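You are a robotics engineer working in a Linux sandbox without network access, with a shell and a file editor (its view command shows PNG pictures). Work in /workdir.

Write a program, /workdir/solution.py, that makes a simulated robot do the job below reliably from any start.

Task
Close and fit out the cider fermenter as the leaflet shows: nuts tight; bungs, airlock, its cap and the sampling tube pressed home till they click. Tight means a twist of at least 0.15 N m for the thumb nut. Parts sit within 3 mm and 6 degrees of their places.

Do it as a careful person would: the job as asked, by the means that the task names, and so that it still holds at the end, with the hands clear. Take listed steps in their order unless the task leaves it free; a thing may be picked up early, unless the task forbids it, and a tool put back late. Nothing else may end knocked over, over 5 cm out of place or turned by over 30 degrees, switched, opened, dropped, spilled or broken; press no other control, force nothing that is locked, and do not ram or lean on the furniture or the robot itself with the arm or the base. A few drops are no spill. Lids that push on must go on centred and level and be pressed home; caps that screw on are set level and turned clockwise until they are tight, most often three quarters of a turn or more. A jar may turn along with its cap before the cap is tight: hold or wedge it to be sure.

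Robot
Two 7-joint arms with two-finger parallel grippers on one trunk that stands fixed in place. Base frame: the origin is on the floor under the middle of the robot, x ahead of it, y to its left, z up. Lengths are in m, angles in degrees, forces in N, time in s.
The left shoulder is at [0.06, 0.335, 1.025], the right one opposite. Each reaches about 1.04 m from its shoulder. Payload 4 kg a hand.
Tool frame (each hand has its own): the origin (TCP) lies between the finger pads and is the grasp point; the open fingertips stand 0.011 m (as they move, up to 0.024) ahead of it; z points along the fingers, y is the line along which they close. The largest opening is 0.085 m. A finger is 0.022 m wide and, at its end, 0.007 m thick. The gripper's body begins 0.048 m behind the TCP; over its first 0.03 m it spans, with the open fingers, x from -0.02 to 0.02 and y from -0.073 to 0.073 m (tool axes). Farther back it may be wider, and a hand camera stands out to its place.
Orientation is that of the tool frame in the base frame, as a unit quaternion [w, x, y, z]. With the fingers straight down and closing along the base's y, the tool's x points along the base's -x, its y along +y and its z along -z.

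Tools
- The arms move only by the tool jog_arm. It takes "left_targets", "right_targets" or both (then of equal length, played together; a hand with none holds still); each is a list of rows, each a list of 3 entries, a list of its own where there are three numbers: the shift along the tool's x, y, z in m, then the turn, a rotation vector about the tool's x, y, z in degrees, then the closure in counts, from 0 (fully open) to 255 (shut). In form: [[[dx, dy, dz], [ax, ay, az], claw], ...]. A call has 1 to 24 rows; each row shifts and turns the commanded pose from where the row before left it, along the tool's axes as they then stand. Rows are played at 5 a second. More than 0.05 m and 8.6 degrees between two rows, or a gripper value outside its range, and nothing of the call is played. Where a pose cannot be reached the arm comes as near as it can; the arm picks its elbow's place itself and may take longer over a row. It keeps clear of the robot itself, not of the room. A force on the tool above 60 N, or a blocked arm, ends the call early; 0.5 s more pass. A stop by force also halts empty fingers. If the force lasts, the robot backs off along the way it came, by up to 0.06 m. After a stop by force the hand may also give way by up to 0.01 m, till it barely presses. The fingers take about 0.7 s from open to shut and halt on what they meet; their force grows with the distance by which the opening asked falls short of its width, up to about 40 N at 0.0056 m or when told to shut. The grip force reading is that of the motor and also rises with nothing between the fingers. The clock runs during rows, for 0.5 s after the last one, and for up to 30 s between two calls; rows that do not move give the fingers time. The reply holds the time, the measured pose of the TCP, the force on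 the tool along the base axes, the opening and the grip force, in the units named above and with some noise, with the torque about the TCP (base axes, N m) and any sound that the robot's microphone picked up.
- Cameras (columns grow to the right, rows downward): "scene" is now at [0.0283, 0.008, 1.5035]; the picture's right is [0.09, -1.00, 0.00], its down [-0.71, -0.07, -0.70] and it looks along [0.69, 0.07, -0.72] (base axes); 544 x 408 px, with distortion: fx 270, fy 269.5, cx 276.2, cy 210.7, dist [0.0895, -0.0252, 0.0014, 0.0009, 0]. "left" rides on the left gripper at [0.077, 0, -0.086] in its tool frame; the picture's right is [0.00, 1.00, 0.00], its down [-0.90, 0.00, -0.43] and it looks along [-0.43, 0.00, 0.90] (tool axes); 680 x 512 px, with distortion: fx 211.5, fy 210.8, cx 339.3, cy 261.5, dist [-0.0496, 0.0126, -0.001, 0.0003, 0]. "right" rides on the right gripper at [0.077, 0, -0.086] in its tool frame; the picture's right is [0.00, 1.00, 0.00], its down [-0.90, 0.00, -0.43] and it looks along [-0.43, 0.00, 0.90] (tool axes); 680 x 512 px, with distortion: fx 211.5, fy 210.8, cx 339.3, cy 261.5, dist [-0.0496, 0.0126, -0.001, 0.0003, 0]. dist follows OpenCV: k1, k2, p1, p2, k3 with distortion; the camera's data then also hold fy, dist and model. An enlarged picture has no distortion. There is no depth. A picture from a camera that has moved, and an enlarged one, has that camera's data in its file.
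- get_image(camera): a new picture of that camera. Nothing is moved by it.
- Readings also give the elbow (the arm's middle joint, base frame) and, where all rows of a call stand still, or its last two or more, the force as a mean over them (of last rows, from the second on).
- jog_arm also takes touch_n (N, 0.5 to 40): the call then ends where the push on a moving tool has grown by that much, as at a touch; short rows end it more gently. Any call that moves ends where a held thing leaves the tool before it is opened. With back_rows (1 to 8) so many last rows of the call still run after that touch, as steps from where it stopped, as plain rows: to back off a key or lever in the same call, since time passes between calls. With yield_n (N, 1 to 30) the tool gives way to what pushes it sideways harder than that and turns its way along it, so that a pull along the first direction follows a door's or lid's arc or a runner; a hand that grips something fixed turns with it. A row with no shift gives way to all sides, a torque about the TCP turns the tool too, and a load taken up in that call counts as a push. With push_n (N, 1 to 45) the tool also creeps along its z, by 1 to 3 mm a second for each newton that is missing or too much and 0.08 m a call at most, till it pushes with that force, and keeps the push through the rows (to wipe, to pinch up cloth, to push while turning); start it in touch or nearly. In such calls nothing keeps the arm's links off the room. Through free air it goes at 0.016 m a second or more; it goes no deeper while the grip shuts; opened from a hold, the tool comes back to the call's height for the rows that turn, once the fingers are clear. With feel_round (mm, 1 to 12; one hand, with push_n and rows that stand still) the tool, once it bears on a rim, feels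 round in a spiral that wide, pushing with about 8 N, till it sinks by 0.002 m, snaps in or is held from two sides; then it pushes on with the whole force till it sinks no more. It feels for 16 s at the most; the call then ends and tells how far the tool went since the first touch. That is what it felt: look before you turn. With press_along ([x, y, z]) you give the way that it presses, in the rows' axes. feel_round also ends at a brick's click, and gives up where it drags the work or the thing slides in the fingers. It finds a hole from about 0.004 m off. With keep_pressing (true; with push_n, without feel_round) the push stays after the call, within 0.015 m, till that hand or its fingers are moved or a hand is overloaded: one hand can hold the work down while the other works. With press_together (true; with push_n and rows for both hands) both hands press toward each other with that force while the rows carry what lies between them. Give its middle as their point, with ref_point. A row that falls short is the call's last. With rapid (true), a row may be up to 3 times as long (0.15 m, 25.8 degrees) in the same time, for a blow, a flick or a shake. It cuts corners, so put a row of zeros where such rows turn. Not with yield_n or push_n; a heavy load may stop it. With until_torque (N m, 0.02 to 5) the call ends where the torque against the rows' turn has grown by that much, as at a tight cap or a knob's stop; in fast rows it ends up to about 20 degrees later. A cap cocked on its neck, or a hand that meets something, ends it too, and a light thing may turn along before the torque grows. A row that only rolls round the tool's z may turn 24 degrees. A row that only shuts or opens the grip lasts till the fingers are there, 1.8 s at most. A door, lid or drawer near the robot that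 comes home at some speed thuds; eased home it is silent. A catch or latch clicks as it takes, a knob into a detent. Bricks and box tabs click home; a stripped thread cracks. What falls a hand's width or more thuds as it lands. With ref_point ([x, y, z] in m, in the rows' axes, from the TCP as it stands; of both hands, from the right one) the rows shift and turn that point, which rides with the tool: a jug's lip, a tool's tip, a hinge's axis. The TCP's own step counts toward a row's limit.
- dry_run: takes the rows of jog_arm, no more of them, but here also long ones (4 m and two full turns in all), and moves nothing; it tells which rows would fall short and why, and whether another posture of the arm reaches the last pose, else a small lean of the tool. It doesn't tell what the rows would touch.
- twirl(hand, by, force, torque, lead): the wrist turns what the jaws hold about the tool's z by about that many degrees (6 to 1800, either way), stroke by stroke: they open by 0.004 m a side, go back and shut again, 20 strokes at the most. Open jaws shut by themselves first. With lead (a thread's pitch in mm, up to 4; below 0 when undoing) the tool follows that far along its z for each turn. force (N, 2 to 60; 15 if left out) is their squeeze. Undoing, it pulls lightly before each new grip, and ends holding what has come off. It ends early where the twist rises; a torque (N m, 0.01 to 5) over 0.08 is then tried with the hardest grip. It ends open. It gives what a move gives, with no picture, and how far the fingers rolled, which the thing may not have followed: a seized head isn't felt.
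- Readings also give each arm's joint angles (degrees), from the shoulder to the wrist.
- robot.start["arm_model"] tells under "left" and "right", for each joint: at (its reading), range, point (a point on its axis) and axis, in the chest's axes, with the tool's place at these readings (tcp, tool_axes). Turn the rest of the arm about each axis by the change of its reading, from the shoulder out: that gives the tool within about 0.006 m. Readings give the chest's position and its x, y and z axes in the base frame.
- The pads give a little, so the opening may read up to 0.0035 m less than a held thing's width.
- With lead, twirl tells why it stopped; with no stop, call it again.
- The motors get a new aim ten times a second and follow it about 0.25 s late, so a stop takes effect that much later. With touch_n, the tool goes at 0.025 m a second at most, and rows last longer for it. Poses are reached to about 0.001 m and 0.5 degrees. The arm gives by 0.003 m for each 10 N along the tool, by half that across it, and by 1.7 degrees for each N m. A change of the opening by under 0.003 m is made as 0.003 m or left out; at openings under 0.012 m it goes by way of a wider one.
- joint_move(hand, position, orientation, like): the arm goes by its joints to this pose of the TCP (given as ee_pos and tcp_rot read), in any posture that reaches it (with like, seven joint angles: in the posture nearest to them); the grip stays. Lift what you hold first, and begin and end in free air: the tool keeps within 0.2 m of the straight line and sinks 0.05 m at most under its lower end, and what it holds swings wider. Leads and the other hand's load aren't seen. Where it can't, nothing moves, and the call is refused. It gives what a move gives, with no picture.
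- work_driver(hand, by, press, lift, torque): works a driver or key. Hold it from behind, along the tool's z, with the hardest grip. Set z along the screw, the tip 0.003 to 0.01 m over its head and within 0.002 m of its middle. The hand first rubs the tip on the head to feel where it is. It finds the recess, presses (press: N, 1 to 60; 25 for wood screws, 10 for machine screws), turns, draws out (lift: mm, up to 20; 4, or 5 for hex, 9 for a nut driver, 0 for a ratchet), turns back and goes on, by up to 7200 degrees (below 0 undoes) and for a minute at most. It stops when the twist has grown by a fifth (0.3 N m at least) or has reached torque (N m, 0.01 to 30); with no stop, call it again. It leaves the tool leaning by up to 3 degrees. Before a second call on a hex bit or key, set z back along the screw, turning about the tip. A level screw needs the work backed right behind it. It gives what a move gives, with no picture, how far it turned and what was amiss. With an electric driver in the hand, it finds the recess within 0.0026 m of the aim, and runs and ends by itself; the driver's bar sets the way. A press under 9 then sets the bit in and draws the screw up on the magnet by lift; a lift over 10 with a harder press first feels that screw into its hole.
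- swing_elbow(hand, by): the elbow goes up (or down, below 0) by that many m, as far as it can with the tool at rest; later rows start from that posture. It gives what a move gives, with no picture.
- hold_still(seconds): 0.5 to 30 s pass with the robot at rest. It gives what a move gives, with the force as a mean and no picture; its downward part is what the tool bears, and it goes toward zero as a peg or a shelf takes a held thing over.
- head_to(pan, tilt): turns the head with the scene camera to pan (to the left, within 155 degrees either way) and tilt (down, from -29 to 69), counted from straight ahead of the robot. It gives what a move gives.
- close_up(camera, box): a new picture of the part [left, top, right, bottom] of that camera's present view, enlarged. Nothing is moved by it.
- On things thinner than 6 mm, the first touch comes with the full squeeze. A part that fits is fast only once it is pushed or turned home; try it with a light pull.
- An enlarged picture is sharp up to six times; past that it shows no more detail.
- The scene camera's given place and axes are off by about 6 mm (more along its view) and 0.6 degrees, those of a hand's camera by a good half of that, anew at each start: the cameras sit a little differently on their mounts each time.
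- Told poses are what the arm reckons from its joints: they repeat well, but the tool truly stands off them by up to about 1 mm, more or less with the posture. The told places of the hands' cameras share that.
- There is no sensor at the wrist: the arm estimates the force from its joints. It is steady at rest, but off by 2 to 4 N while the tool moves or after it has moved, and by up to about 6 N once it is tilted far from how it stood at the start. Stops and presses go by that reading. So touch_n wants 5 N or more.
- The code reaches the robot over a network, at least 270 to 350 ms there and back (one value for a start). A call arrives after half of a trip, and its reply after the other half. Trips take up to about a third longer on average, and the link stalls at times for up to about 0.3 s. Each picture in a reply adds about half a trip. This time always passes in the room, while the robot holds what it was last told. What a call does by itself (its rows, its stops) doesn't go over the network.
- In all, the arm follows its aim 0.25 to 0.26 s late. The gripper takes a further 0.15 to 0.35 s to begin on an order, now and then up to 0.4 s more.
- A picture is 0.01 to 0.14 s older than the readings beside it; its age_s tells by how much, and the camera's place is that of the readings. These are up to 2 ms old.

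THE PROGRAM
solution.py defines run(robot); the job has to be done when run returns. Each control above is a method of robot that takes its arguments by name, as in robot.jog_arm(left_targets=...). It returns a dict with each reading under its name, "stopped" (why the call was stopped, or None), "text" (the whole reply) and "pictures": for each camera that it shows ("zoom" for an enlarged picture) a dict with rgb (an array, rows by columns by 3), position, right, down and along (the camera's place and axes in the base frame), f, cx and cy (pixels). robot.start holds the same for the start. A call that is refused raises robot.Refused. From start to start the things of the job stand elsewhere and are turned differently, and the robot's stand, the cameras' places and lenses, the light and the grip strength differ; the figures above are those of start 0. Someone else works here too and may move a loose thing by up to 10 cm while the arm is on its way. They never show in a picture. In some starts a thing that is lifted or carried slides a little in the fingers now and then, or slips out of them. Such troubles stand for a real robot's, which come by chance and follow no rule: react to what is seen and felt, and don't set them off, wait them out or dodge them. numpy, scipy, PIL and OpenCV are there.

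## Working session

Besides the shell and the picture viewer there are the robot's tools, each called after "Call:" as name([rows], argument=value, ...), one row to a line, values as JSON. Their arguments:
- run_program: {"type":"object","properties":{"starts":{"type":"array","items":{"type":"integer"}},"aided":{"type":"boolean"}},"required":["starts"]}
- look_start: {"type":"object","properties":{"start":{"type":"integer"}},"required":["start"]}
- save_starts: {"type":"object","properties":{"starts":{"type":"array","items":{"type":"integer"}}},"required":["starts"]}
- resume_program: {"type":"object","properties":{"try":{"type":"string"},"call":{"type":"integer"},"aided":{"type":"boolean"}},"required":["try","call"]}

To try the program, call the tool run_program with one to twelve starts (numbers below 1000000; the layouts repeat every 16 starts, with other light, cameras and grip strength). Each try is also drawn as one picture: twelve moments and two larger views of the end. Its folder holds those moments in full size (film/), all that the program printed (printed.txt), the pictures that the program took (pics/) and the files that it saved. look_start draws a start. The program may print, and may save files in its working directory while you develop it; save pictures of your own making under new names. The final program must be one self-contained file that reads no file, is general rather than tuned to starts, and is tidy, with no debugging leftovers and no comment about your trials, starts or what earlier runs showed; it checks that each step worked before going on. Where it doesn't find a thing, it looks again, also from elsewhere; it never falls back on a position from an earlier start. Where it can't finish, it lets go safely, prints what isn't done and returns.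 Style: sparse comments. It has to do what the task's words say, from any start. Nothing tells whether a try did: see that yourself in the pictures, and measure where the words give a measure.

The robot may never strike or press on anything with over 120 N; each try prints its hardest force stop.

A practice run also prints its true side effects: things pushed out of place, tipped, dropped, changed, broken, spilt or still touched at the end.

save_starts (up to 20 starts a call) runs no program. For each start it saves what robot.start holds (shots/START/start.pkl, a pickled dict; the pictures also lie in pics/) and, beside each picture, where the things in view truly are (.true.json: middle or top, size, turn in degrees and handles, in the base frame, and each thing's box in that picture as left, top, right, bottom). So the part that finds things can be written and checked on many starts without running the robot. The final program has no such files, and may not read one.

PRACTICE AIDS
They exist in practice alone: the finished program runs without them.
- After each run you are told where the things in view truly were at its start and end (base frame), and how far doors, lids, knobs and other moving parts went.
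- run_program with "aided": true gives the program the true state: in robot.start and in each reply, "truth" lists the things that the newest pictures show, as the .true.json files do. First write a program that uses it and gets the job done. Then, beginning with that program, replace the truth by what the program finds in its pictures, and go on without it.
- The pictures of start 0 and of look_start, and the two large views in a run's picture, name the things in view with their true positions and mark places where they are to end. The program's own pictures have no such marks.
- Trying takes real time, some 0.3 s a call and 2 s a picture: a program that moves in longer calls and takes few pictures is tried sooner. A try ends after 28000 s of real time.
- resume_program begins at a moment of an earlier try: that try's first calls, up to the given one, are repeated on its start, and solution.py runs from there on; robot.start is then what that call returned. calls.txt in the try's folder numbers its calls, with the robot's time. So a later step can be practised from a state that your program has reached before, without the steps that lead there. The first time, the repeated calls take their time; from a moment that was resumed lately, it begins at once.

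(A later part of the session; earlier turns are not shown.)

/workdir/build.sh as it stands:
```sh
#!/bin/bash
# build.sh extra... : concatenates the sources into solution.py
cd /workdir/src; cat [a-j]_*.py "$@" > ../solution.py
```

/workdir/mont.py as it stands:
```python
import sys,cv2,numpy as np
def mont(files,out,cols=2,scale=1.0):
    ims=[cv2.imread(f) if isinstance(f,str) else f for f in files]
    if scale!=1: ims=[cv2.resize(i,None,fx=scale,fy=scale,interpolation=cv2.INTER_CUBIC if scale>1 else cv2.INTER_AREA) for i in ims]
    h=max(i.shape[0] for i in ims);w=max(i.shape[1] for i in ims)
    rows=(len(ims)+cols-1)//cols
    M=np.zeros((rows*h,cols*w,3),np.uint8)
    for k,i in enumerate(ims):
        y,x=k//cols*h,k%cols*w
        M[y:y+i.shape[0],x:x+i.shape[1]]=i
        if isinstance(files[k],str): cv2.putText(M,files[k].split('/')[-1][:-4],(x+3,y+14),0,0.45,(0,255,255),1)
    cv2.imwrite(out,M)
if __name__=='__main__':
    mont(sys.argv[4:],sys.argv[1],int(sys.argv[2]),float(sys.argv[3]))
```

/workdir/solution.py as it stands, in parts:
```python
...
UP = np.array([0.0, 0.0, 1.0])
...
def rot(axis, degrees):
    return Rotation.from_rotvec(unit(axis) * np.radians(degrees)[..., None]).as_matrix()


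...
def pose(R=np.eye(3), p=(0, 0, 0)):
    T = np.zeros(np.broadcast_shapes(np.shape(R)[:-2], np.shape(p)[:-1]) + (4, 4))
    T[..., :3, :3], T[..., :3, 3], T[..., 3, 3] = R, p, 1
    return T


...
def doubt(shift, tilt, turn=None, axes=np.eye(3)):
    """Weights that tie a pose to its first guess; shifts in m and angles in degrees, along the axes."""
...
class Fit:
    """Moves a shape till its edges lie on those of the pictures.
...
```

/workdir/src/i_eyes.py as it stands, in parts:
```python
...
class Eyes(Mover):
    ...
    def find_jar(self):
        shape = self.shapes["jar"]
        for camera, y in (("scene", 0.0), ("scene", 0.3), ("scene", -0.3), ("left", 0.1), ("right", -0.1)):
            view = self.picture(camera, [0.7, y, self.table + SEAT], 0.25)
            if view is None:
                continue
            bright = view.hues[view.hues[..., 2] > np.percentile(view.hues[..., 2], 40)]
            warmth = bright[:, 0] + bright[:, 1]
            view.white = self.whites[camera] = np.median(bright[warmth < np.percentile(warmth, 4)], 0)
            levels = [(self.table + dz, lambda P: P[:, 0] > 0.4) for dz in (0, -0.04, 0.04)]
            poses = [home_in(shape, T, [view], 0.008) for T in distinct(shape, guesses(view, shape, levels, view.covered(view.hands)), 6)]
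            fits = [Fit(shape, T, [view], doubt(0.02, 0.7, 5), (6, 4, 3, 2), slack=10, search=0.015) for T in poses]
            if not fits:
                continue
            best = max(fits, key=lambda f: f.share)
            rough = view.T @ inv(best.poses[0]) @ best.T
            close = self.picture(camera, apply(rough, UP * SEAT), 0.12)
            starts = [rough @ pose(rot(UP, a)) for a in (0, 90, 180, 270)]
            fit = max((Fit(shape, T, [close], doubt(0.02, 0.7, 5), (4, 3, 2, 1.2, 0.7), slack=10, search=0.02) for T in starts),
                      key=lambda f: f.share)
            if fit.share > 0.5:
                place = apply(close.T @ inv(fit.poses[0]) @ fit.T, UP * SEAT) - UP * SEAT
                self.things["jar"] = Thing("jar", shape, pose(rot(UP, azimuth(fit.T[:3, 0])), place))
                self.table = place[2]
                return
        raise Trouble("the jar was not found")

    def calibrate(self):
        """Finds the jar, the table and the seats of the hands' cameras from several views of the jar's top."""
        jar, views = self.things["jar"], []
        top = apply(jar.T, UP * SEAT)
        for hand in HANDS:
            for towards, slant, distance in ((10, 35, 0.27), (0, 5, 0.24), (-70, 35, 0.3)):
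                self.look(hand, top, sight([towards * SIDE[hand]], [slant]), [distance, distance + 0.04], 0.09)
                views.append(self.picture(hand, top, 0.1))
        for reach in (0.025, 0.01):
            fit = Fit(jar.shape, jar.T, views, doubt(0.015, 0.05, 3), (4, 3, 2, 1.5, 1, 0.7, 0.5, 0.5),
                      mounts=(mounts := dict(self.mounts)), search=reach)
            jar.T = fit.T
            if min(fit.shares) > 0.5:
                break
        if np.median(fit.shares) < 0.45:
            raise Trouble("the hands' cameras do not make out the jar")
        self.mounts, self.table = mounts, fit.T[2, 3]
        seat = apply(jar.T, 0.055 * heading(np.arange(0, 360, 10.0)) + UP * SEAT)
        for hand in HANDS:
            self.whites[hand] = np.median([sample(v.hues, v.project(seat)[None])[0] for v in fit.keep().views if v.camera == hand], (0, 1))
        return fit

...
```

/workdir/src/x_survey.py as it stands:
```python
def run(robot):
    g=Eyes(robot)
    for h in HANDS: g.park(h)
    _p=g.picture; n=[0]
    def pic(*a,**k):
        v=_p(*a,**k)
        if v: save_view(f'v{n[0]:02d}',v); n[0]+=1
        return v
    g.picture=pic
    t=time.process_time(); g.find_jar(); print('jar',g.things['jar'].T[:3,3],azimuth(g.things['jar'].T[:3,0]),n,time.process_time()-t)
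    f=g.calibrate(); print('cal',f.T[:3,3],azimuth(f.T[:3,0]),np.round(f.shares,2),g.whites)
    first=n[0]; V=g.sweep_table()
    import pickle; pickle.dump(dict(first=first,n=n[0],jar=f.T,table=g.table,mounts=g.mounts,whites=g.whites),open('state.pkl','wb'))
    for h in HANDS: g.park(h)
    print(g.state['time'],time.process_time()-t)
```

Call:
run_program(starts=[32,33,34,35,36,37,38,39], aided=true)

```text
start 32: the program ran to its end; ended at 140 s after 55 calls; force stops 0; side effects: none; picture: runs/007_start32/film.png
truly, at the start (base frame, m): cider fermenter middle [0.728, 0.057, 0.828], turned -101.0 degrees; seal ring middle [0.881, -0.321, 0.752], turned -46.0 degrees; fermenter lid middle [0.805, 0.382, 0.771], turned -90.0 degrees; airlock bell middle [0.708, -0.318, 0.767], turned 42.0 degrees; thermometer middle [0.69, -0.217, 0.761], turned 20.0 degrees; thumb nut middle [0.729, 0.204, 0.749], turned 153.0 degrees; thumb nut middle [0.567, 0.232, 0.749], turned 67.0 degrees; red bung middle [0.666, 0.488, 0.764], turned -90.0 degrees; blue bung middle [0.666, 0.436, 0.764], turned -90.0 degrees; yellow bung middle [0.668, 0.533, 0.753], turned 108.0 degrees; airlock body middle [0.584, 0.055, 0.756], turned -51.0 degrees; airlock cap middle [0.728, -0.395, 0.76], turned -177.0 degrees; sampling tube middle [0.714, -0.154, 0.81], turned -76.0 degrees
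truly, at the end (base frame, m): cider fermenter middle [0.728, 0.057, 0.828], turned -101.0 degrees; seal ring middle [0.881, -0.321, 0.752], turned -46.0 degrees; fermenter lid middle [0.805, 0.382, 0.771], turned -90.0 degrees; airlock bell middle [0.708, -0.318, 0.767], turned 42.0 degrees; thermometer middle [0.69, -0.217, 0.761], turned 20.0 degrees; thumb nut middle [0.729, 0.204, 0.749], turned 153.0 degrees; thumb nut middle [0.567, 0.232, 0.749], turned 67.0 degrees; red bung middle [0.666, 0.488, 0.764], turned -90.0 degrees; blue bung middle [0.666, 0.436, 0.764], turned -90.0 degrees; yellow bung middle [0.668, 0.533, 0.753], turned 108.0 degrees; airlock body middle [0.584, 0.055, 0.756], turned -51.0 degrees; airlock cap middle [0.728, -0.395, 0.76], turned -177.0 degrees; sampling tube middle [0.714, -0.154, 0.81], turned -76.0 degrees
jar [0.7225 0.0635 0.7298] -101.22464598784762 [2] 17.044301811
cal [0.7169 0.0615 0.7388] -100.74219733111909 [0.68 0.79 0.72 0.69 0.77 0.66] {'scene': array([0.0499, 0.0887, 5.1705], dtype=float32), 'right': array([0.0392, 0.1046, 5.3543], dtype=float32), 'left': array([0.0477, 0.0885, 5.2117], dtype=float32)}
139.8 20.742368347

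start 33: the program ran to its end; ended at 130 s after 52 calls; force stops 0; side effects: none; picture: runs/007_start33/film.png
truly, at the start (base frame, m): cider fermenter middle [0.692, 0.041, 0.828], turned -86.0 degrees; seal ring middle [0.81, -0.364, 0.754], turned -129.0 degrees; fermenter lid middle [0.762, 0.312, 0.771], turned -100.0 degrees; airlock bell middle [0.593, -0.381, 0.767], turned 160.0 degrees; thermometer middle [0.805, -0.183, 0.756], turned 105.0 degrees; thumb nut middle [0.515, 0.223, 0.749], turned -151.0 degrees; thumb nut middle [0.543, -0.048, 0.749], turned 94.0 degrees; red bung middle [0.644, 0.441, 0.764], turned -100.0 degrees; blue bung middle [0.635, 0.39, 0.764], turned -100.0 degrees; yellow bung middle [0.63, 0.486, 0.753], turned 0.0 degrees; airlock body middle [0.68, -0.164, 0.766], turned -63.0 degrees; airlock cap middle [0.656, -0.347, 0.762], turned 173.0 degrees; sampling tube middle [0.726, -0.209, 0.81], turned -100.0 degrees
truly, at the end (base frame, m): cider fermenter middle [0.692, 0.041, 0.828], turned -86.0 degrees; seal ring middle [0.81, -0.364, 0.754], turned -129.0 degrees; fermenter lid middle [0.762, 0.312, 0.771], turned -100.0 degrees; airlock bell middle [0.593, -0.381, 0.767], turned 160.0 degrees; thermometer middle [0.805, -0.183, 0.756], turned 105.0 degrees; thumb nut middle [0.515, 0.223, 0.749], turned -151.0 degrees; thumb nut middle [0.543, -0.048, 0.749], turned 94.0 degrees; red bung middle [0.644, 0.441, 0.764], turned -100.0 degrees; blue bung middle [0.635, 0.39, 0.764], turned -100.0 degrees; yellow bung middle [0.63, 0.486, 0.753], turned 0.0 degrees; airlock body middle [0.68, -0.164, 0.766], turned -63.0 degrees; airlock cap middle [0.656, -0.347, 0.762], turned 173.0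 degrees; sampling tube middle [0.726, -0.209, 0.81], turned -100.0 degrees
jar [0.6797 0.0389 0.737 ] -86.1495366146007 [2] 19.444809859
cal [0.6796 0.0406 0.7402] -86.28122615562881 [0.73 0.78 0.76 0.73 0.78 0.7 ] {'scene': array([0.0242, 0.0541, 5.3423], dtype=float32), 'right': array([0.0244, 0.0511, 5.4232], dtype=float32), 'left': array([0.0136, 0.0492, 5.3948], dtype=float32)}
130.2 22.056938785

start 34: the program ran to its end; ended at 132 s after 53 calls; force stops 0; side effects: none; picture: runs/007_start34/film.png
truly, at the start (base frame, m): cider fermenter middle [0.68, -0.015, 0.828], turned -76.0 degrees; seal ring middle [0.814, -0.378, 0.754], turned -31.0 degrees; fermenter lid middle [0.751, 0.336, 0.771], turned -87.0 degrees; airlock bell middle [0.632, -0.346, 0.767], turned -174.0 degrees; thermometer middle [0.904, -0.285, 0.798], turned -151.0 degrees; thumb nut middle [0.516, 0.272, 0.749], turned -58.0 degrees; thumb nut middle [0.574, 0.154, 0.749], turned 80.0 degrees; red bung middle [0.607, 0.433, 0.764], turned -87.0 degrees; blue bung middle [0.61, 0.381, 0.764], turned -87.0 degrees; yellow bung middle [0.698, 0.48, 0.753], turned -133.0 degrees; airlock body middle [0.835, -0.253, 0.763], turned -31.0 degrees; airlock cap middle [0.56, -0.347, 0.762], turned -54.0 degrees; sampling tube middle [0.686, -0.199, 0.81], turned -91.0 degrees; airlock board middle [0.684, -0.294, 0.78], turned -91.0 degrees
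truly, at the end (base frame, m): cider fermenter middle [0.68, -0.015, 0.828], turned -76.0 degrees; seal ring middle [0.814, -0.378, 0.754], turned -31.0 degrees; fermenter lid middle [0.751, 0.336, 0.771], turned -87.0 degrees; airlock bell middle [0.632, -0.346, 0.767], turned -174.0 degrees; thermometer middle [0.904, -0.285, 0.798], turned -151.0 degrees; thumb nut middle [0.516, 0.272, 0.749], turned -58.0 degrees; thumb nut middle [0.574, 0.154, 0.749], turned 80.0 degrees; red bung middle [0.607, 0.433, 0.764], turned -87.0 degrees; blue bung middle [0.61, 0.381, 0.764], turned -87.0 degrees; yellow bung middle [0.698, 0.48, 0.753], turned -133.0 degrees; airlock body middle [0.835, -0.253, 0.763], turned -31.0 degrees; airlock cap middle [0.56, -0.347, 0.762], turned -54.0 degrees; sampling tube middle [0.686, -0.199, 0.81], turned -91.0 degrees; lid board middle [0.707, 0.333, 0.752], turned -87.0 degrees
jar [ 0.6788 -0.0185  0.7374] -75.49171100428086 [2] 20.867474883
cal [ 0.6684 -0.0184  0.7402] -75.6824192889883 [0.72 0.78 0.76 0.74 0.77 0.73] {'scene': array([0.0125, 0.0564, 5.4681], dtype=float32), 'right': array([0.0651, 0.1134, 5.3471], dtype=float32), 'left': array([0.0347, 0.1011, 5.2678], dtype=float32)}
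131.9 24.642673745

start 35: the program ran to its end; ended at 140 s after 55 calls; force stops 0; side effects: none; picture: runs/007_start35/film.png
truly, at the start (base frame, m): cider fermenter middle [0.665, 0.078, 0.828], turned -84.0 degrees; seal ring middle [0.812, -0.285, 0.754], turned 66.0 degrees; fermenter lid middle [0.744, 0.375, 0.771], turned -90.0 degrees; airlock bell middle [0.624, -0.249, 0.767], turned -110.0 degrees; thermometer middle [0.727, -0.146, 0.756], turned -162.0 degrees; thumb nut middle [0.815, 0.202, 0.749], turned 143.0 degrees; thumb nut middle [0.521, 0.191, 0.749], turned 28.0 degrees; red bung middle [0.605, 0.48, 0.764], turned -90.0 degrees; blue bung middle [0.605, 0.428, 0.764], turned -90.0 degrees; yellow bung middle [0.548, 0.541, 0.753], turned -120.0 degrees; airlock body middle [0.84, -0.066, 0.756], turned 88.0 degrees; airlock cap middle [0.608, -0.377, 0.762], turned 57.0 degrees; sampling tube middle [0.66, -0.172, 0.81], turned -86.0 degrees; airlock board middle [0.668, -0.267, 0.78], turned -86.0 degrees
truly, at the end (base frame, m): cider fermenter middle [0.665, 0.078, 0.828], turned -84.0 degrees; seal ring middle [0.812, -0.285, 0.754], turned 66.0 degrees; fermenter lid middle [0.744, 0.375, 0.771], turned -90.0 degrees; airlock bell middle [0.624, -0.249, 0.767], turned -110.0 degrees; thermometer middle [0.727, -0.146, 0.756], turned -162.0 degrees; thumb nut middle [0.815, 0.202, 0.749], turned 143.0 degrees; thumb nut middle [0.521, 0.191, 0.749], turned 28.0 degrees; red bung middle [0.605, 0.48, 0.764], turned -90.0 degrees; blue bung middle [0.605, 0.428, 0.764], turned -90.0 degrees; yellow bung middle [0.548, 0.541, 0.753], turned -120.0 degrees; airlock body middle [0.84, -0.066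, 0.756], turned 88.0 degrees; airlock cap middle [0.608, -0.377, 0.762], turned 57.0 degrees; sampling tube middle [0.66, -0.172, 0.81], turned -86.0 degrees; lid board middle [0.7, 0.375, 0.752], turned -90.0 degrees
jar [0.6497 0.0837 0.7441] -83.35668953246736 [2] 19.054060459000002
cal [0.6529 0.0773 0.7402] -83.55787653776132 [0.69 0.78 0.73 0.68 0.73 0.65] {'scene': array([-0.0046,  0.0406,  5.3706], dtype=float32), 'right': array([0.0484, 0.0836, 5.2544], dtype=float32), 'left': array([0.0173, 0.0558, 5.1564], dtype=float32)}
139.4 22.835404138

start 36: the program ran to its end; ended at 134 s after 52 calls; force stops 0; side effects: none; picture: runs/007_start36/film.png
truly, at the start (base frame, m): cider fermenter middle [0.706, 0.022, 0.828], turned -90.0 degrees; seal ring middle [0.809, -0.425, 0.754], turned -126.0 degrees; fermenter lid middle [0.752, 0.336, 0.771], turned -90.0 degrees; airlock bell middle [0.637, -0.374, 0.767], turned -111.0 degrees; thermometer middle [0.844, -0.281, 0.76], turned -24.0 degrees; thumb nut middle [0.519, 0.215, 0.749], turned 135.0 degrees; thumb nut middle [0.69, 0.159, 0.749], turned 111.0 degrees; red bung middle [0.612, 0.44, 0.764], turned -90.0 degrees; blue bung middle [0.613, 0.388, 0.764], turned -90.0 degrees; yellow bung middle [0.549, 0.306, 0.753], turned 37.0 degrees; airlock body middle [0.58, 0.105, 0.756], turned -153.0 degrees; airlock cap middle [0.587, -0.324, 0.762], turned 80.0 degrees; sampling tube middle [0.721, -0.214, 0.81], turned -96.0 degrees; lid board middle [0.708, 0.336, 0.752], turned -90.0 degrees; airlock board middle [0.711, -0.309, 0.78], turned -96.0 degrees
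truly, at the end (base frame, m): cider fermenter middle [0.706, 0.022, 0.828], turned -90.0 degrees; seal ring middle [0.809, -0.425, 0.754], turned -126.0 degrees; fermenter lid middle [0.752, 0.336, 0.771], turned -90.0 degrees; airlock bell middle [0.637, -0.374, 0.767], turned -111.0 degrees; thermometer middle [0.844, -0.281, 0.76], turned -24.0 degrees; thumb nut middle [0.519, 0.215, 0.749], turned 135.0 degrees; thumb nut middle [0.69, 0.159, 0.749], turned 111.0 degrees; red bung middle [0.612, 0.44, 0.764], turned -90.0 degrees; blue bung middle [0.613, 0.388, 0.764], turned -90.0 degrees; yellow bung middle [0.549, 0.306, 0.753], turned 37.0 degrees; airlock body middle [0.58, 0.105, 0.756], turned -153.0 degrees; airlock cap middle [0.587, -0.324, 0.762], turned 80.0 degrees; sampling tube middle [0.721, -0.214, 0.81], turned -96.0 degrees; lid board middle [0.708, 0.336, 0.752], turned -90.0 degrees
jar [0.6885 0.0304 0.736 ] -89.13371288554025 [2] 17.203645667
cal [0.6935 0.0219 0.7407] -89.61766661914103 [0.71 0.77 0.76 0.71 0.76 0.7 ] {'scene': array([0.0575, 0.1152, 5.2095], dtype=float32), 'right': array([0.0611, 0.143 , 5.2438], dtype=float32), 'left': array([0.0695, 0.1328, 5.2699], dtype=float32)}
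134.0 20.783435381

start 37: the program ran to its end; ended at 132 s after 53 calls; force stops 0; side effects: none; picture: runs/007_start37/film.png
truly, at the start (base frame, m): cider fermenter middle [0.668, 0.11, 0.828], turned -92.0 degrees; seal ring middle [0.809, -0.214, 0.754], turned -177.0 degrees; fermenter lid middle [0.775, 0.407, 0.771], turned -97.0 degrees; airlock bell middle [0.746, -0.335, 0.757], turned -105.0 degrees; thermometer middle [0.638, 0.007, 0.798], turned 37.0 degrees; thumb nut middle [0.605, 0.275, 0.749], turned -21.0 degrees; thumb nut middle [0.724, 0.261, 0.751], turned 179.0 degrees; red bung middle [0.651, 0.529, 0.764], turned -97.0 degrees; blue bung middle [0.644, 0.478, 0.764], turned -97.0 degrees; yellow bung middle [0.535, 0.549, 0.753], turned 33.0 degrees; airlock body middle [0.755, -0.04, 0.766], turned -119.0 degrees; airlock cap middle [0.553, -0.265, 0.762], turned 100.0 degrees; sampling tube middle [0.702, -0.061, 0.81], turned -95.0 degrees; airlock board middle [0.694, -0.156, 0.78], turned -95.0 degrees
truly, at the end (base frame, m): cider fermenter middle [0.668, 0.11, 0.828], turned -92.0 degrees; seal ring middle [0.809, -0.214, 0.754], turned -177.0 degrees; fermenter lid middle [0.775, 0.407, 0.771], turned -97.0 degrees; airlock bell middle [0.746, -0.335, 0.757], turned -105.0 degrees; thermometer middle [0.638, 0.007, 0.798], turned 37.0 degrees; thumb nut middle [0.605, 0.275, 0.749], turned -21.0 degrees; thumb nut middle [0.724, 0.261, 0.751], turned 179.0 degrees; red bung middle [0.651, 0.529, 0.764], turned -97.0 degrees; blue bung middle [0.644, 0.478, 0.764], turned -97.0 degrees; yellow bung middle [0.535, 0.549, 0.753], turned 33.0 degrees; airlock body middle [0.755, -0.04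, 0.766], turned -119.0 degrees; airlock cap middle [0.553, -0.265, 0.762], turned 100.0 degrees; sampling tube middle [0.702, -0.061, 0.81], turned -95.0 degrees; lid board middle [0.731, 0.413, 0.752], turned -97.0 degrees
jar [0.6407 0.118  0.7404] -97.48405697512766 [2] 15.562065716000001
cal [0.6559 0.111  0.7404] -96.19861619455533 [0.55 0.61 0.52 0.52 0.56 0.49] {'scene': array([0.043 , 0.0437, 5.2832], dtype=float32), 'right': array([0.0392, 0.0942, 5.2292], dtype=float32), 'left': array([0.0701, 0.1087, 5.2927], dtype=float32)}
132.2 19.298518245

start 38: the program ran to its end; ended at 134 s after 53 calls; force stops 0; side effects: none; picture: runs/007_start38/film.png
truly, at the start (base frame, m): cider fermenter middle [0.692, 0.095, 0.828], turned -85.0 degrees; seal ring middle [0.792, -0.272, 0.754], turned -108.0 degrees; fermenter lid middle [0.751, 0.363, 0.771], turned -90.0 degrees; airlock bell middle [0.535, -0.228, 0.757], turned 154.0 degrees; thermometer middle [0.741, -0.197, 0.808], turned 125.0 degrees; thumb nut middle [0.523, 0.284, 0.749], turned 114.0 degrees; thumb nut middle [0.749, 0.233, 0.759], turned 22.0 degrees; red bung middle [0.613, 0.469, 0.764], turned -90.0 degrees; blue bung middle [0.612, 0.417, 0.764], turned -90.0 degrees; yellow bung middle [0.661, 0.513, 0.753], turned -153.0 degrees; airlock body middle [0.571, 0.073, 0.756], turned -35.0 degrees; airlock cap middle [0.618, -0.23, 0.762], turned 47.0 degrees; sampling tube middle [0.688, -0.143, 0.81], turned -90.0 degrees; airlock board middle [0.688, -0.238, 0.78], turned -90.0 degrees; lid board middle [0.707, 0.363, 0.752], turned -90.0 degrees
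truly, at the end (base frame, m): cider fermenter middle [0.692, 0.095, 0.828], turned -85.0 degrees; seal ring middle [0.792, -0.272, 0.754], turned -108.0 degrees; fermenter lid middle [0.751, 0.363, 0.771], turned -90.0 degrees; airlock bell middle [0.535, -0.228, 0.757], turned 154.0 degrees; thermometer middle [0.741, -0.197, 0.808], turned 125.0 degrees; thumb nut middle [0.523, 0.284, 0.749], turned 114.0 degrees; thumb nut middle [0.749, 0.233, 0.759], turned 22.0 degrees; red bung middle [0.613, 0.469, 0.764], turned -90.0 degrees; blue bung middle [0.612, 0.417, 0.764], turned -90.0 degrees; yellow bung middle [0.661, 0.513, 0.753], turned -153.0 degrees; airlock body middle [0.571, 0.073, 0.756], turned -35.0 degrees; airlock cap middle [0.618, -0.23, 0.762], turned 47.0 degrees; sampling tube middle [0.688, -0.143, 0.81], turned -90.0 degrees; lid board middle [0.707, 0.363, 0.752], turned -90.0 degrees
jar [0.6973 0.0978 0.7319] -84.89822891817185 [2] 18.707120065
cal [0.6804 0.0948 0.7403] -84.58518498389545 [0.71 0.79 0.7  0.72 0.79 0.67] {'scene': array([0.0639, 0.0678, 5.2575], dtype=float32), 'right': array([0.0154, 0.0555, 5.207 ], dtype=float32), 'left': array([-0.0025,  0.0526,  5.2496], dtype=float32)}
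134.3 22.38197349

start 39: the program ran to its end; ended at 137 s after 53 calls; force stops 0; side effects: none; picture: runs/007_start39/film.png
truly, at the start (base frame, m): cider fermenter middle [0.676, 0.001, 0.828], turned -108.0 degrees; seal ring middle [0.822, -0.328, 0.754], turned -103.0 degrees; fermenter lid middle [0.772, 0.336, 0.771], turned -88.0 degrees; airlock bell middle [0.565, -0.293, 0.767], turned -141.0 degrees; thermometer middle [0.831, -0.225, 0.761], turned -22.0 degrees; thumb nut middle [0.514, 0.066, 0.749], turned 106.0 degrees; thumb nut middle [0.558, 0.164, 0.749], turned -61.0 degrees; red bung middle [0.629, 0.437, 0.764], turned -88.0 degrees; blue bung middle [0.631, 0.385, 0.764], turned -88.0 degrees; yellow bung middle [0.586, 0.511, 0.753], turned 147.0 degrees; airlock body middle [0.579, -0.217, 0.766], turned 56.0 degrees; airlock cap middle [0.618, -0.339, 0.762], turned -95.0 degrees; sampling tube middle [0.678, -0.183, 0.81], turned -86.0 degrees
truly, at the end (base frame, m): cider fermenter middle [0.676, 0.001, 0.828], turned -108.0 degrees; seal ring middle [0.822, -0.328, 0.754], turned -103.0 degrees; fermenter lid middle [0.772, 0.336, 0.771], turned -88.0 degrees; airlock bell middle [0.565, -0.293, 0.767], turned -141.0 degrees; thermometer middle [0.831, -0.225, 0.761], turned -22.0 degrees; thumb nut middle [0.514, 0.066, 0.749], turned 106.0 degrees; thumb nut middle [0.558, 0.164, 0.749], turned -61.0 degrees; red bung middle [0.629, 0.437, 0.764], turned -88.0 degrees; blue bung middle [0.631, 0.385, 0.764], turned -88.0 degrees; yellow bung middle [0.586, 0.511, 0.753], turned 147.0 degrees; airlock body middle [0.579, -0.217, 0.766], turned 56.0 degrees; airlock cap middle [0.618,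 -0.339, 0.762], turned -95.0 degrees; sampling tube middle [0.678, -0.183, 0.81], turned -86.0 degrees
jar [0.6578 0.013  0.7333] -107.58511846076169 [2] 20.551197583
cal [0.6648 0.0057 0.7406] -107.83711373384759 [0.67 0.77 0.68 0.69 0.76 0.68] {'scene': array([0.0317, 0.0928, 5.2627], dtype=float32), 'right': array([0.0334, 0.0854, 5.2274], dtype=float32), 'left': array([0.0456, 0.1034, 5.2803], dtype=float32)}
137.1 24.233289261000003
```

```bash
cd /workdir && python3 - <<'E'
s=open('src/i_eyes.py').read()
s=s.replace("starts = [rough @ pose(rot(UP, a)) for a in (0, 90, 180, 270)]","starts = [rough @ pose(rot(UP, a)) for a in (0, -4, 4, -8, 8, 90, 180, 270)]")
a=s.index("        for reach in (0.025, 0.01):"); b=s.index("        if np.median(fit.shares) < 0.45:")
s=s[:a]+'''        for reach in (0.025, 0.01):
            tries = [(dict(self.mounts), jar.T @ pose(rot(UP, a))) for a in (0, -3.5, 3.5)]
            tries = [(Fit(jar.shape, T, views, doubt(0.015, 0.05, 3), (4, 3, 2, 1.5, 1, 0.7, 0.5, 0.5), mounts=mounts, search=reach), mounts)
                     for mounts, T in tries]
            fit, mounts = max(tries, key=lambda t: t[0].share)
            jar.T = fit.T
            if min(fit.shares) > 0.6:
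                break
'''+s[b:]
open('src/i_eyes.py','w').write(s)
s=open('src/x_survey.py').read()
s=s.replace(",g.whites)",")").replace("    print(g.state['time'],time.process_time()-t)\n","")
open('src/x_survey.py','w').write(s)
E
./build.sh x_log.py x_survey.py
```

```text
(no output)
```

Call:
run_program(starts=[40,41,42,43,44,45,46,47,53], aided=true)

```text
start 40: the program ran to its end; ended at 132 s after 52 calls; force stops 0; side effects: none; picture: runs/008_start40/film.png
truly, at the start (base frame, m): cider fermenter middle [0.676, 0.032, 0.828], turned -80.0 degrees; seal ring middle [0.769, -0.368, 0.754], turned 172.0 degrees; fermenter lid middle [0.739, 0.329, 0.771], turned -90.0 degrees; airlock bell middle [0.631, -0.389, 0.767], turned 44.0 degrees; thermometer middle [0.563, -0.222, 0.808], turned 133.0 degrees; thumb nut middle [0.808, 0.152, 0.749], turned 3.0 degrees; thumb nut middle [0.596, 0.184, 0.75], turned 41.0 degrees; red bung middle [0.6, 0.434, 0.764], turned -90.0 degrees; blue bung middle [0.6, 0.382, 0.764], turned -90.0 degrees; yellow bung middle [0.521, 0.393, 0.753], turned -150.0 degrees; airlock body middle [0.743, -0.225, 0.766], turned -115.0 degrees; airlock cap middle [0.532, -0.405, 0.759], turned -170.0 degrees; sampling tube middle [0.672, -0.183, 0.81], turned -90.0 degrees
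truly, at the end (base frame, m): cider fermenter middle [0.676, 0.032, 0.828], turned -80.0 degrees; seal ring middle [0.769, -0.368, 0.754], turned 172.0 degrees; fermenter lid middle [0.739, 0.329, 0.771], turned -90.0 degrees; airlock bell middle [0.631, -0.389, 0.767], turned 44.0 degrees; thermometer middle [0.563, -0.222, 0.808], turned 133.0 degrees; thumb nut middle [0.808, 0.152, 0.749], turned 3.0 degrees; thumb nut middle [0.596, 0.184, 0.75], turned 41.0 degrees; red bung middle [0.6, 0.434, 0.764], turned -90.0 degrees; blue bung middle [0.6, 0.382, 0.764], turned -90.0 degrees; yellow bung middle [0.521, 0.393, 0.753], turned -150.0 degrees; airlock body middle [0.743, -0.225, 0.766], turned -115.0 degrees; airlock cap middle [0.532, -0.405, 0.759], turned -170.0 degrees; sampling tube middle [0.672, -0.183, 0.81], turned -90.0 degrees; lid board middle [0.695, 0.329, 0.752], turned -90.0 degrees
jar [0.6639 0.0327 0.7377] -79.94729390860094 [2] 19.74931824
cal [0.6642 0.0297 0.7403] -80.39884711987958 [0.71 0.8  0.73 0.71 0.76 0.7 ]

start 41: the program ran to its end; ended at 136 s after 54 calls; force stops 0; side effects: none; picture: runs/008_start41/film.png
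truly, at the start (base frame, m): cider fermenter middle [0.708, 0.106, 0.828], turned -114.0 degrees; seal ring middle [0.843, -0.249, 0.752], turned -59.0 degrees; fermenter lid middle [0.759, 0.413, 0.771], turned -96.0 degrees; airlock bell middle [0.649, -0.291, 0.767], turned -23.0 degrees; thermometer middle [0.715, -0.144, 0.761], turned 174.0 degrees; thumb nut middle [0.619, 0.274, 0.749], turned -72.0 degrees; thumb nut middle [0.567, 0.302, 0.759], turned 27.0 degrees; red bung middle [0.633, 0.533, 0.764], turned -96.0 degrees; blue bung middle [0.627, 0.482, 0.764], turned -96.0 degrees; yellow bung middle [0.539, 0.546, 0.753], turned -69.0 degrees; airlock body middle [0.53, 0.05, 0.756], turned -125.0 degrees; airlock cap middle [0.519, -0.237, 0.757], turned 65.0 degrees; sampling tube middle [0.666, -0.126, 0.81], turned -83.0 degrees
truly, at the end (base frame, m): cider fermenter middle [0.708, 0.106, 0.828], turned -114.0 degrees; seal ring middle [0.843, -0.249, 0.752], turned -59.0 degrees; fermenter lid middle [0.759, 0.413, 0.771], turned -96.0 degrees; airlock bell middle [0.649, -0.291, 0.767], turned -23.0 degrees; thermometer middle [0.715, -0.144, 0.761], turned 174.0 degrees; thumb nut middle [0.619, 0.274, 0.749], turned -72.0 degrees; thumb nut middle [0.567, 0.302, 0.759], turned 27.0 degrees; red bung middle [0.633, 0.533, 0.764], turned -96.0 degrees; blue bung middle [0.627, 0.482, 0.764], turned -96.0 degrees; yellow bung middle [0.539, 0.546, 0.753], turned -69.0 degrees; airlock body middle [0.53, 0.05, 0.756], turned -125.0 degrees; airlock cap middle [0.519, -0.237, 0.757], turned 65.0 degrees; sampling tube middle [0.666, -0.126, 0.81], turned -83.0 degrees; lid board middle [0.715, 0.418, 0.752], turned -96.0 degrees
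jar [0.697  0.1089 0.738 ] -113.63934419868202 [2] 15.362828824000001
cal [0.6975 0.1107 0.7401] -113.7293783693306 [0.73 0.77 0.76 0.73 0.76 0.66]

start 42: the program ran to its end; ended at 137 s after 52 calls; force stops 0; side effects: none; picture: runs/008_start42/film.png
truly, at the start (base frame, m): cider fermenter middle [0.66, 0.02, 0.828], turned -90.0 degrees; seal ring middle [0.824, -0.283, 0.754], turned -100.0 degrees; fermenter lid middle [0.776, 0.343, 0.771], turned -89.0 degrees; airlock bell middle [0.554, -0.326, 0.749], turned 107.0 degrees; thermometer middle [0.516, -0.065, 0.798], turned -57.0 degrees; thumb nut middle [0.63, 0.163, 0.749], turned -15.0 degrees; thumb nut middle [0.743, 0.161, 0.749], turned 143.0 degrees; red bung middle [0.634, 0.444, 0.764], turned -89.0 degrees; blue bung middle [0.636, 0.392, 0.764], turned -89.0 degrees; yellow bung middle [0.534, 0.296, 0.753], turned -137.0 degrees; airlock body middle [0.541, 0.031, 0.756], turned -72.0 degrees; airlock cap middle [0.727, -0.438, 0.758], turned 97.0 degrees; sampling tube middle [0.68, -0.196, 0.81], turned -71.0 degrees
truly, at the end (base frame, m): cider fermenter middle [0.66, 0.02, 0.828], turned -90.0 degrees; seal ring middle [0.824, -0.283, 0.754], turned -100.0 degrees; fermenter lid middle [0.776, 0.343, 0.771], turned -89.0 degrees; airlock bell middle [0.554, -0.326, 0.749], turned 107.0 degrees; thermometer middle [0.516, -0.065, 0.798], turned -57.0 degrees; thumb nut middle [0.63, 0.163, 0.749], turned -15.0 degrees; thumb nut middle [0.743, 0.161, 0.749], turned 143.0 degrees; red bung middle [0.634, 0.444, 0.764], turned -89.0 degrees; blue bung middle [0.636, 0.392, 0.764], turned -89.0 degrees; yellow bung middle [0.534, 0.296, 0.753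], turned -137.0 degrees; airlock body middle [0.541, 0.031, 0.756], turned -72.0 degrees; airlock cap middle [0.727, -0.438, 0.758], turned 97.0 degrees; sampling tube middle [0.68, -0.196, 0.81], turned -71.0 degrees
jar [0.6509 0.0128 0.7286] -90.21800638230984 [2] 22.487812585
cal [0.6474 0.0209 0.7406] -89.81948201357953 [0.69 0.75 0.73 0.7  0.73 0.67]

start 43: the program ran to its end; ended at 144 s after 52 calls; force stops 0; side effects: none; picture: runs/008_start43/film.png
truly, at the start (base frame, m): cider fermenter middle [0.702, -0.005, 0.828], turned -90.0 degrees; seal ring middle [0.781, -0.324, 0.754], turned 85.0 degrees; fermenter lid middle [0.75, 0.338, 0.771], turned -89.0 degrees; airlock bell middle [0.606, -0.36, 0.767], turned -55.0 degrees; thermometer middle [0.731, -0.199, 0.761], turned -29.0 degrees; thumb nut middle [0.758, 0.154, 0.749], turned -140.0 degrees; thumb nut middle [0.674, 0.192, 0.753], turned -19.0 degrees; red bung middle [0.609, 0.441, 0.764], turned -89.0 degrees; blue bung middle [0.61, 0.389, 0.764], turned -89.0 degrees; yellow bung middle [0.545, 0.351, 0.753], turned 180.0 degrees; airlock body middle [0.624, -0.238, 0.766], turned -85.0 degrees; airlock cap middle [0.586, -0.436, 0.76], turned -100.0 degrees; sampling tube middle [0.672, -0.193, 0.81], turned -86.0 degrees; airlock board middle [0.678, -0.288, 0.78], turned -86.0 degrees
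truly, at the end (base frame, m): cider fermenter middle [0.702, -0.005, 0.828], turned -90.0 degrees; seal ring middle [0.781, -0.324, 0.754], turned 85.0 degrees; fermenter lid middle [0.75, 0.338, 0.771], turned -89.0 degrees; airlock bell middle [0.606, -0.36, 0.767], turned -55.0 degrees; thermometer middle [0.731, -0.199, 0.761], turned -29.0 degrees; thumb nut middle [0.758, 0.154, 0.749], turned -140.0 degrees; thumb nut middle [0.674, 0.192, 0.753], turned -19.0 degrees; red bung middle [0.609, 0.441, 0.764], turned -89.0 degrees; blue bung middle [0.61, 0.389, 0.764], turned -89.0 degrees; yellow bung middle [0.545, 0.351, 0.753], turned 180.0 degrees; airlock body middle [0.624, -0.238, 0.766], turned -85.0 degrees; airlock cap middle [0.586, -0.436, 0.76], turned -100.0 degrees; sampling tube middle [0.672, -0.193, 0.81], turned -86.0 degrees; lid board middle [0.705, 0.338, 0.752], turned -89.0 degrees
jar [0.6786 0.0046 0.744 ] -90.10819497952087 [2] 21.537277769
cal [ 0.6892 -0.0048  0.7417] -90.1910501072122 [0.72 0.77 0.76 0.72 0.75 0.7 ]

start 44: the program ran to its end; ended at 139 s after 52 calls; force stops 0; side effects: none; picture: runs/008_start44/film.png
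truly, at the start (base frame, m): cider fermenter middle [0.66, 0.02, 0.828], turned -90.0 degrees; seal ring middle [0.795, -0.365, 0.754], turned 164.0 degrees; fermenter lid middle [0.755, 0.336, 0.771], turned -88.0 degrees; airlock bell middle [0.623, -0.312, 0.767], turned 95.0 degrees; thermometer middle [0.75, -0.14, 0.756], turned 32.0 degrees; thumb nut middle [0.683, 0.16, 0.749], turned 158.0 degrees; thumb nut middle [0.526, 0.225, 0.749], turned 170.0 degrees; red bung middle [0.612, 0.436, 0.764], turned -88.0 degrees; blue bung middle [0.614, 0.384, 0.764], turned -88.0 degrees; yellow bung middle [0.52, 0.46, 0.753], turned -63.0 degrees; airlock body middle [0.939, -0.212, 0.756], turned 180.0 degrees; airlock cap middle [0.607, -0.374, 0.762], turned -97.0 degrees; sampling tube middle [0.697, -0.212, 0.81], turned -92.0 degrees
truly, at the end (base frame, m): cider fermenter middle [0.66, 0.02, 0.828], turned -90.0 degrees; seal ring middle [0.795, -0.365, 0.754], turned 164.0 degrees; fermenter lid middle [0.755, 0.336, 0.771], turned -88.0 degrees; airlock bell middle [0.623, -0.312, 0.767], turned 95.0 degrees; thermometer middle [0.75, -0.14, 0.756], turned 32.0 degrees; thumb nut middle [0.683, 0.16, 0.749], turned 158.0 degrees; thumb nut middle [0.526, 0.225, 0.749], turned 170.0 degrees; red bung middle [0.612, 0.436, 0.764], turned -88.0 degrees; blue bung middle [0.614, 0.384, 0.764], turned -88.0 degrees; yellow bung middle [0.52, 0.46, 0.753], turned -63.0 degrees; airlock body middle [0.939, -0.212, 0.756], turned 180.0 degrees; airlock cap middle [0.607, -0.374, 0.762], turned -97.0 degrees; sampling tube middle [0.697, -0.212, 0.81], turned -92.0 degrees; lid board middle [0.711, 0.335, 0.752], turned -88.0 degrees
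jar [0.6552 0.0098 0.7432] -90.21417137369507 [2] 19.792508617
cal [0.649  0.0212 0.7387] -89.90874445467949 [0.71 0.81 0.75 0.76 0.8  0.68]

start 45: the program ran to its end; ended at 136 s after 52 calls; force stops 0; side effects: none; picture: runs/008_start45/film.png
truly, at the start (base frame, m): cider fermenter middle [0.713, 0.056, 0.828], turned -97.0 degrees; seal ring middle [0.79, -0.456, 0.754], turned 47.0 degrees; fermenter lid middle [0.794, 0.325, 0.771], turned -90.0 degrees; airlock bell middle [0.675, -0.354, 0.767], turned -159.0 degrees; thermometer middle [0.828, -0.184, 0.756], turned -33.0 degrees; thumb nut middle [0.579, 0.237, 0.749], turned 139.0 degrees; thumb nut middle [0.684, -0.118, 0.749], turned 104.0 degrees; red bung middle [0.655, 0.43, 0.764], turned -90.0 degrees; blue bung middle [0.655, 0.378, 0.764], turned -90.0 degrees; yellow bung middle [0.627, 0.484, 0.753], turned -98.0 degrees; airlock body middle [0.582, -0.11, 0.756], turned -71.0 degrees; airlock cap middle [0.613, -0.367, 0.762], turned 37.0 degrees; sampling tube middle [0.748, -0.216, 0.81], turned -98.0 degrees
truly, at the end (base frame, m): cider fermenter middle [0.713, 0.056, 0.828], turned -97.0 degrees; seal ring middle [0.79, -0.456, 0.754], turned 47.0 degrees; fermenter lid middle [0.794, 0.325, 0.771], turned -90.0 degrees; airlock bell middle [0.675, -0.354, 0.767], turned -159.0 degrees; thermometer middle [0.828, -0.184, 0.756], turned -33.0 degrees; thumb nut middle [0.579, 0.237, 0.749], turned 139.0 degrees; thumb nut middle [0.684, -0.118, 0.749], turned 104.0 degrees; red bung middle [0.655, 0.43, 0.764], turned -90.0 degrees; blue bung middle [0.655, 0.378, 0.764], turned -90.0 degrees; yellow bung middle [0.627, 0.484, 0.753],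 turned -98.0 degrees; airlock body middle [0.582, -0.11, 0.756], turned -71.0 degrees; airlock cap middle [0.613, -0.367, 0.762], turned 37.0 degrees; sampling tube middle [0.748, -0.216, 0.81], turned -98.0 degrees
jar [0.7064 0.0654 0.7351] -96.94314876873369 [2] 20.15574856
cal [0.7018 0.0569 0.7399] -97.19874901337484 [0.69 0.8  0.76 0.71 0.78 0.67]

start 46: the program ran to its end; ended at 144 s after 56 calls; force stops 0; side effects: none; picture: runs/008_start46/film.png
truly, at the start (base frame, m): cider fermenter middle [0.69, 0.145, 0.828], turned -91.0 degrees; seal ring middle [0.83, -0.278, 0.754], turned 120.0 degrees; fermenter lid middle [0.751, 0.426, 0.771], turned -94.0 degrees; airlock bell middle [0.511, -0.228, 0.757], turned -25.0 degrees; thermometer middle [0.925, -0.136, 0.751], turned 1.0 degrees; thumb nut middle [0.659, 0.302, 0.759], turned 102.0 degrees; thumb nut middle [0.575, 0.288, 0.752], turned 37.0 degrees; red bung middle [0.619, 0.541, 0.764], turned -94.0 degrees; blue bung middle [0.615, 0.489, 0.764], turned -94.0 degrees; yellow bung middle [0.518, 0.55, 0.753], turned 100.0 degrees; airlock body middle [0.675, -0.03, 0.756], turned 37.0 degrees; airlock cap middle [0.595, -0.268, 0.762], turned -118.0 degrees; sampling tube middle [0.72, -0.12, 0.81], turned -99.0 degrees
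truly, at the end (base frame, m): cider fermenter middle [0.69, 0.145, 0.828], turned -91.0 degrees; seal ring middle [0.83, -0.278, 0.754], turned 120.0 degrees; fermenter lid middle [0.751, 0.426, 0.771], turned -94.0 degrees; airlock bell middle [0.511, -0.228, 0.757], turned -25.0 degrees; thermometer middle [0.925, -0.136, 0.751], turned 1.0 degrees; thumb nut middle [0.659, 0.302, 0.759], turned 102.0 degrees; thumb nut middle [0.575, 0.288, 0.752], turned 37.0 degrees; red bung middle [0.619, 0.541, 0.764], turned -94.0 degrees; blue bung middle [0.615, 0.489, 0.764], turned -94.0 degrees; yellow bung middle [0.518, 0.55, 0.753], turned 100.0 degrees; airlock body middle [0.675, -0.03, 0.756], turned 37.0 degrees; airlock cap middle [0.595, -0.268, 0.762], turned -118.0 degrees; sampling tube middle [0.72, -0.12, 0.81], turned -99.0 degrees; lid board middle [0.707, 0.429, 0.752], turned -94.0 degrees
jar [0.6881 0.1392 0.7311] -91.17737474677885 [2] 17.009443664000003
cal [0.6789 0.145  0.7405] -91.03510527107235 [0.69 0.78 0.71 0.64 0.74 0.59]

start 47: the program ran to its end; ended at 140 s after 53 calls; force stops 0; side effects: none; picture: runs/008_start47/film.png
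truly, at the start (base frame, m): cider fermenter middle [0.666, 0.131, 0.828], turned -87.0 degrees; seal ring middle [0.79, -0.196, 0.754], turned 30.0 degrees; fermenter lid middle [0.731, 0.422, 0.771], turned -91.0 degrees; airlock bell middle [0.664, -0.358, 0.749], turned 178.0 degrees; thermometer middle [0.59, -0.094, 0.758], turned -7.0 degrees; thumb nut middle [0.831, 0.249, 0.749], turned -5.0 degrees; thumb nut middle [0.632, 0.272, 0.749], turned 16.0 degrees; red bung middle [0.592, 0.528, 0.764], turned -91.0 degrees; blue bung middle [0.592, 0.476, 0.764], turned -91.0 degrees; yellow bung middle [0.592, 0.424, 0.764], turned -91.0 degrees; airlock body middle [0.561, -0.036, 0.756], turned 75.0 degrees; airlock cap middle [0.624, -0.266, 0.762], turned 134.0 degrees; sampling tube middle [0.709, -0.099, 0.81], turned -85.0 degrees; lid board middle [0.686, 0.422, 0.752], turned -91.0 degrees; airlock board middle [0.718, -0.194, 0.78], turned -85.0 degrees
truly, at the end (base frame, m): cider fermenter middle [0.666, 0.131, 0.828], turned -87.0 degrees; seal ring middle [0.79, -0.196, 0.754], turned 30.0 degrees; fermenter lid middle [0.731, 0.422, 0.771], turned -91.0 degrees; airlock bell middle [0.664, -0.358, 0.749], turned 178.0 degrees; thermometer middle [0.59, -0.094, 0.758], turned -7.0 degrees; thumb nut middle [0.831, 0.249, 0.749], turned -5.0 degrees; thumb nut middle [0.632, 0.272, 0.749], turned 16.0 degrees; red bung middle [0.592, 0.528, 0.764], turned -91.0 degrees; blue bung middle [0.592, 0.476, 0.764], turned -91.0 degrees; yellow bung middle [0.592, 0.424, 0.764], turned -91.0 degrees; airlock body middle [0.561, -0.036, 0.756], turned 75.0 degrees; airlock cap middle [0.624, -0.266, 0.762], turned 134.0 degrees; sampling tube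 middle [0.709, -0.099, 0.81], turned -85.0 degrees; lid board middle [0.686, 0.422, 0.752], turned -91.0 degrees
jar [0.6606 0.1245 0.7348] -87.06998624525436 [2] 17.064686866000002
cal [0.6539 0.1307 0.7403] -86.65477628863472 [0.67 0.76 0.7  0.73 0.78 0.69]

start 53: the program ran to its end; ended at 136 s after 53 calls; force stops 0; side effects: none; picture: runs/008_start53/film.png
truly, at the start (base frame, m): cider fermenter middle [0.668, 0.11, 0.828], turned -92.0 degrees; seal ring middle [0.809, -0.214, 0.754], turned -177.0 degrees; fermenter lid middle [0.775, 0.407, 0.771], turned -97.0 degrees; airlock bell middle [0.746, -0.335, 0.757], turned -105.0 degrees; thermometer middle [0.638, 0.007, 0.798], turned 37.0 degrees; thumb nut middle [0.605, 0.275, 0.749], turned -21.0 degrees; thumb nut middle [0.724, 0.261, 0.751], turned 179.0 degrees; red bung middle [0.651, 0.529, 0.764], turned -97.0 degrees; blue bung middle [0.644, 0.478, 0.764], turned -97.0 degrees; yellow bung middle [0.535, 0.549, 0.753], turned 33.0 degrees; airlock body middle [0.755, -0.04, 0.766], turned -119.0 degrees; airlock cap middle [0.553, -0.265, 0.762], turned 100.0 degrees; sampling tube middle [0.702, -0.061, 0.81], turned -95.0 degrees; airlock board middle [0.694, -0.156, 0.78], turned -95.0 degrees
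truly, at the end (base frame, m): cider fermenter middle [0.668, 0.11, 0.828], turned -92.0 degrees; seal ring middle [0.809, -0.214, 0.754], turned -177.0 degrees; fermenter lid middle [0.775, 0.407, 0.771], turned -97.0 degrees; airlock bell middle [0.746, -0.335, 0.757], turned -105.0 degrees; thermometer middle [0.638, 0.007, 0.798], turned 37.0 degrees; thumb nut middle [0.605, 0.275, 0.749], turned -21.0 degrees; thumb nut middle [0.724, 0.261, 0.751], turned 179.0 degrees; red bung middle [0.651, 0.529, 0.764], turned -97.0 degrees; blue bung middle [0.644, 0.478, 0.764], turned -97.0 degrees; yellow bung middle [0.535, 0.549, 0.753], turned 33.0 degrees; airlock body middle [0.755, -0.04, 0.766], turned -119.0 degrees; airlock cap middle [0.553, -0.265, 0.762], turned 100.0 degrees; sampling tube middle [0.702, -0.061, 0.81], turned -95.0 degrees; lid board middle [0.731, 0.413, 0.752], turned -97.0 degrees
jar [0.6454 0.1169 0.7407] -91.65020367752604 [2] 16.670142192
cal [0.6561 0.1103 0.7416] -91.88756306067773 [0.65 0.75 0.68 0.4  0.24 0.63]
```

```bash
cd /workdir; python3 mont.py /tmp/a.png 4 0.55 runs/007_start39/v{08..23}.png
```

```text
(no output)
```

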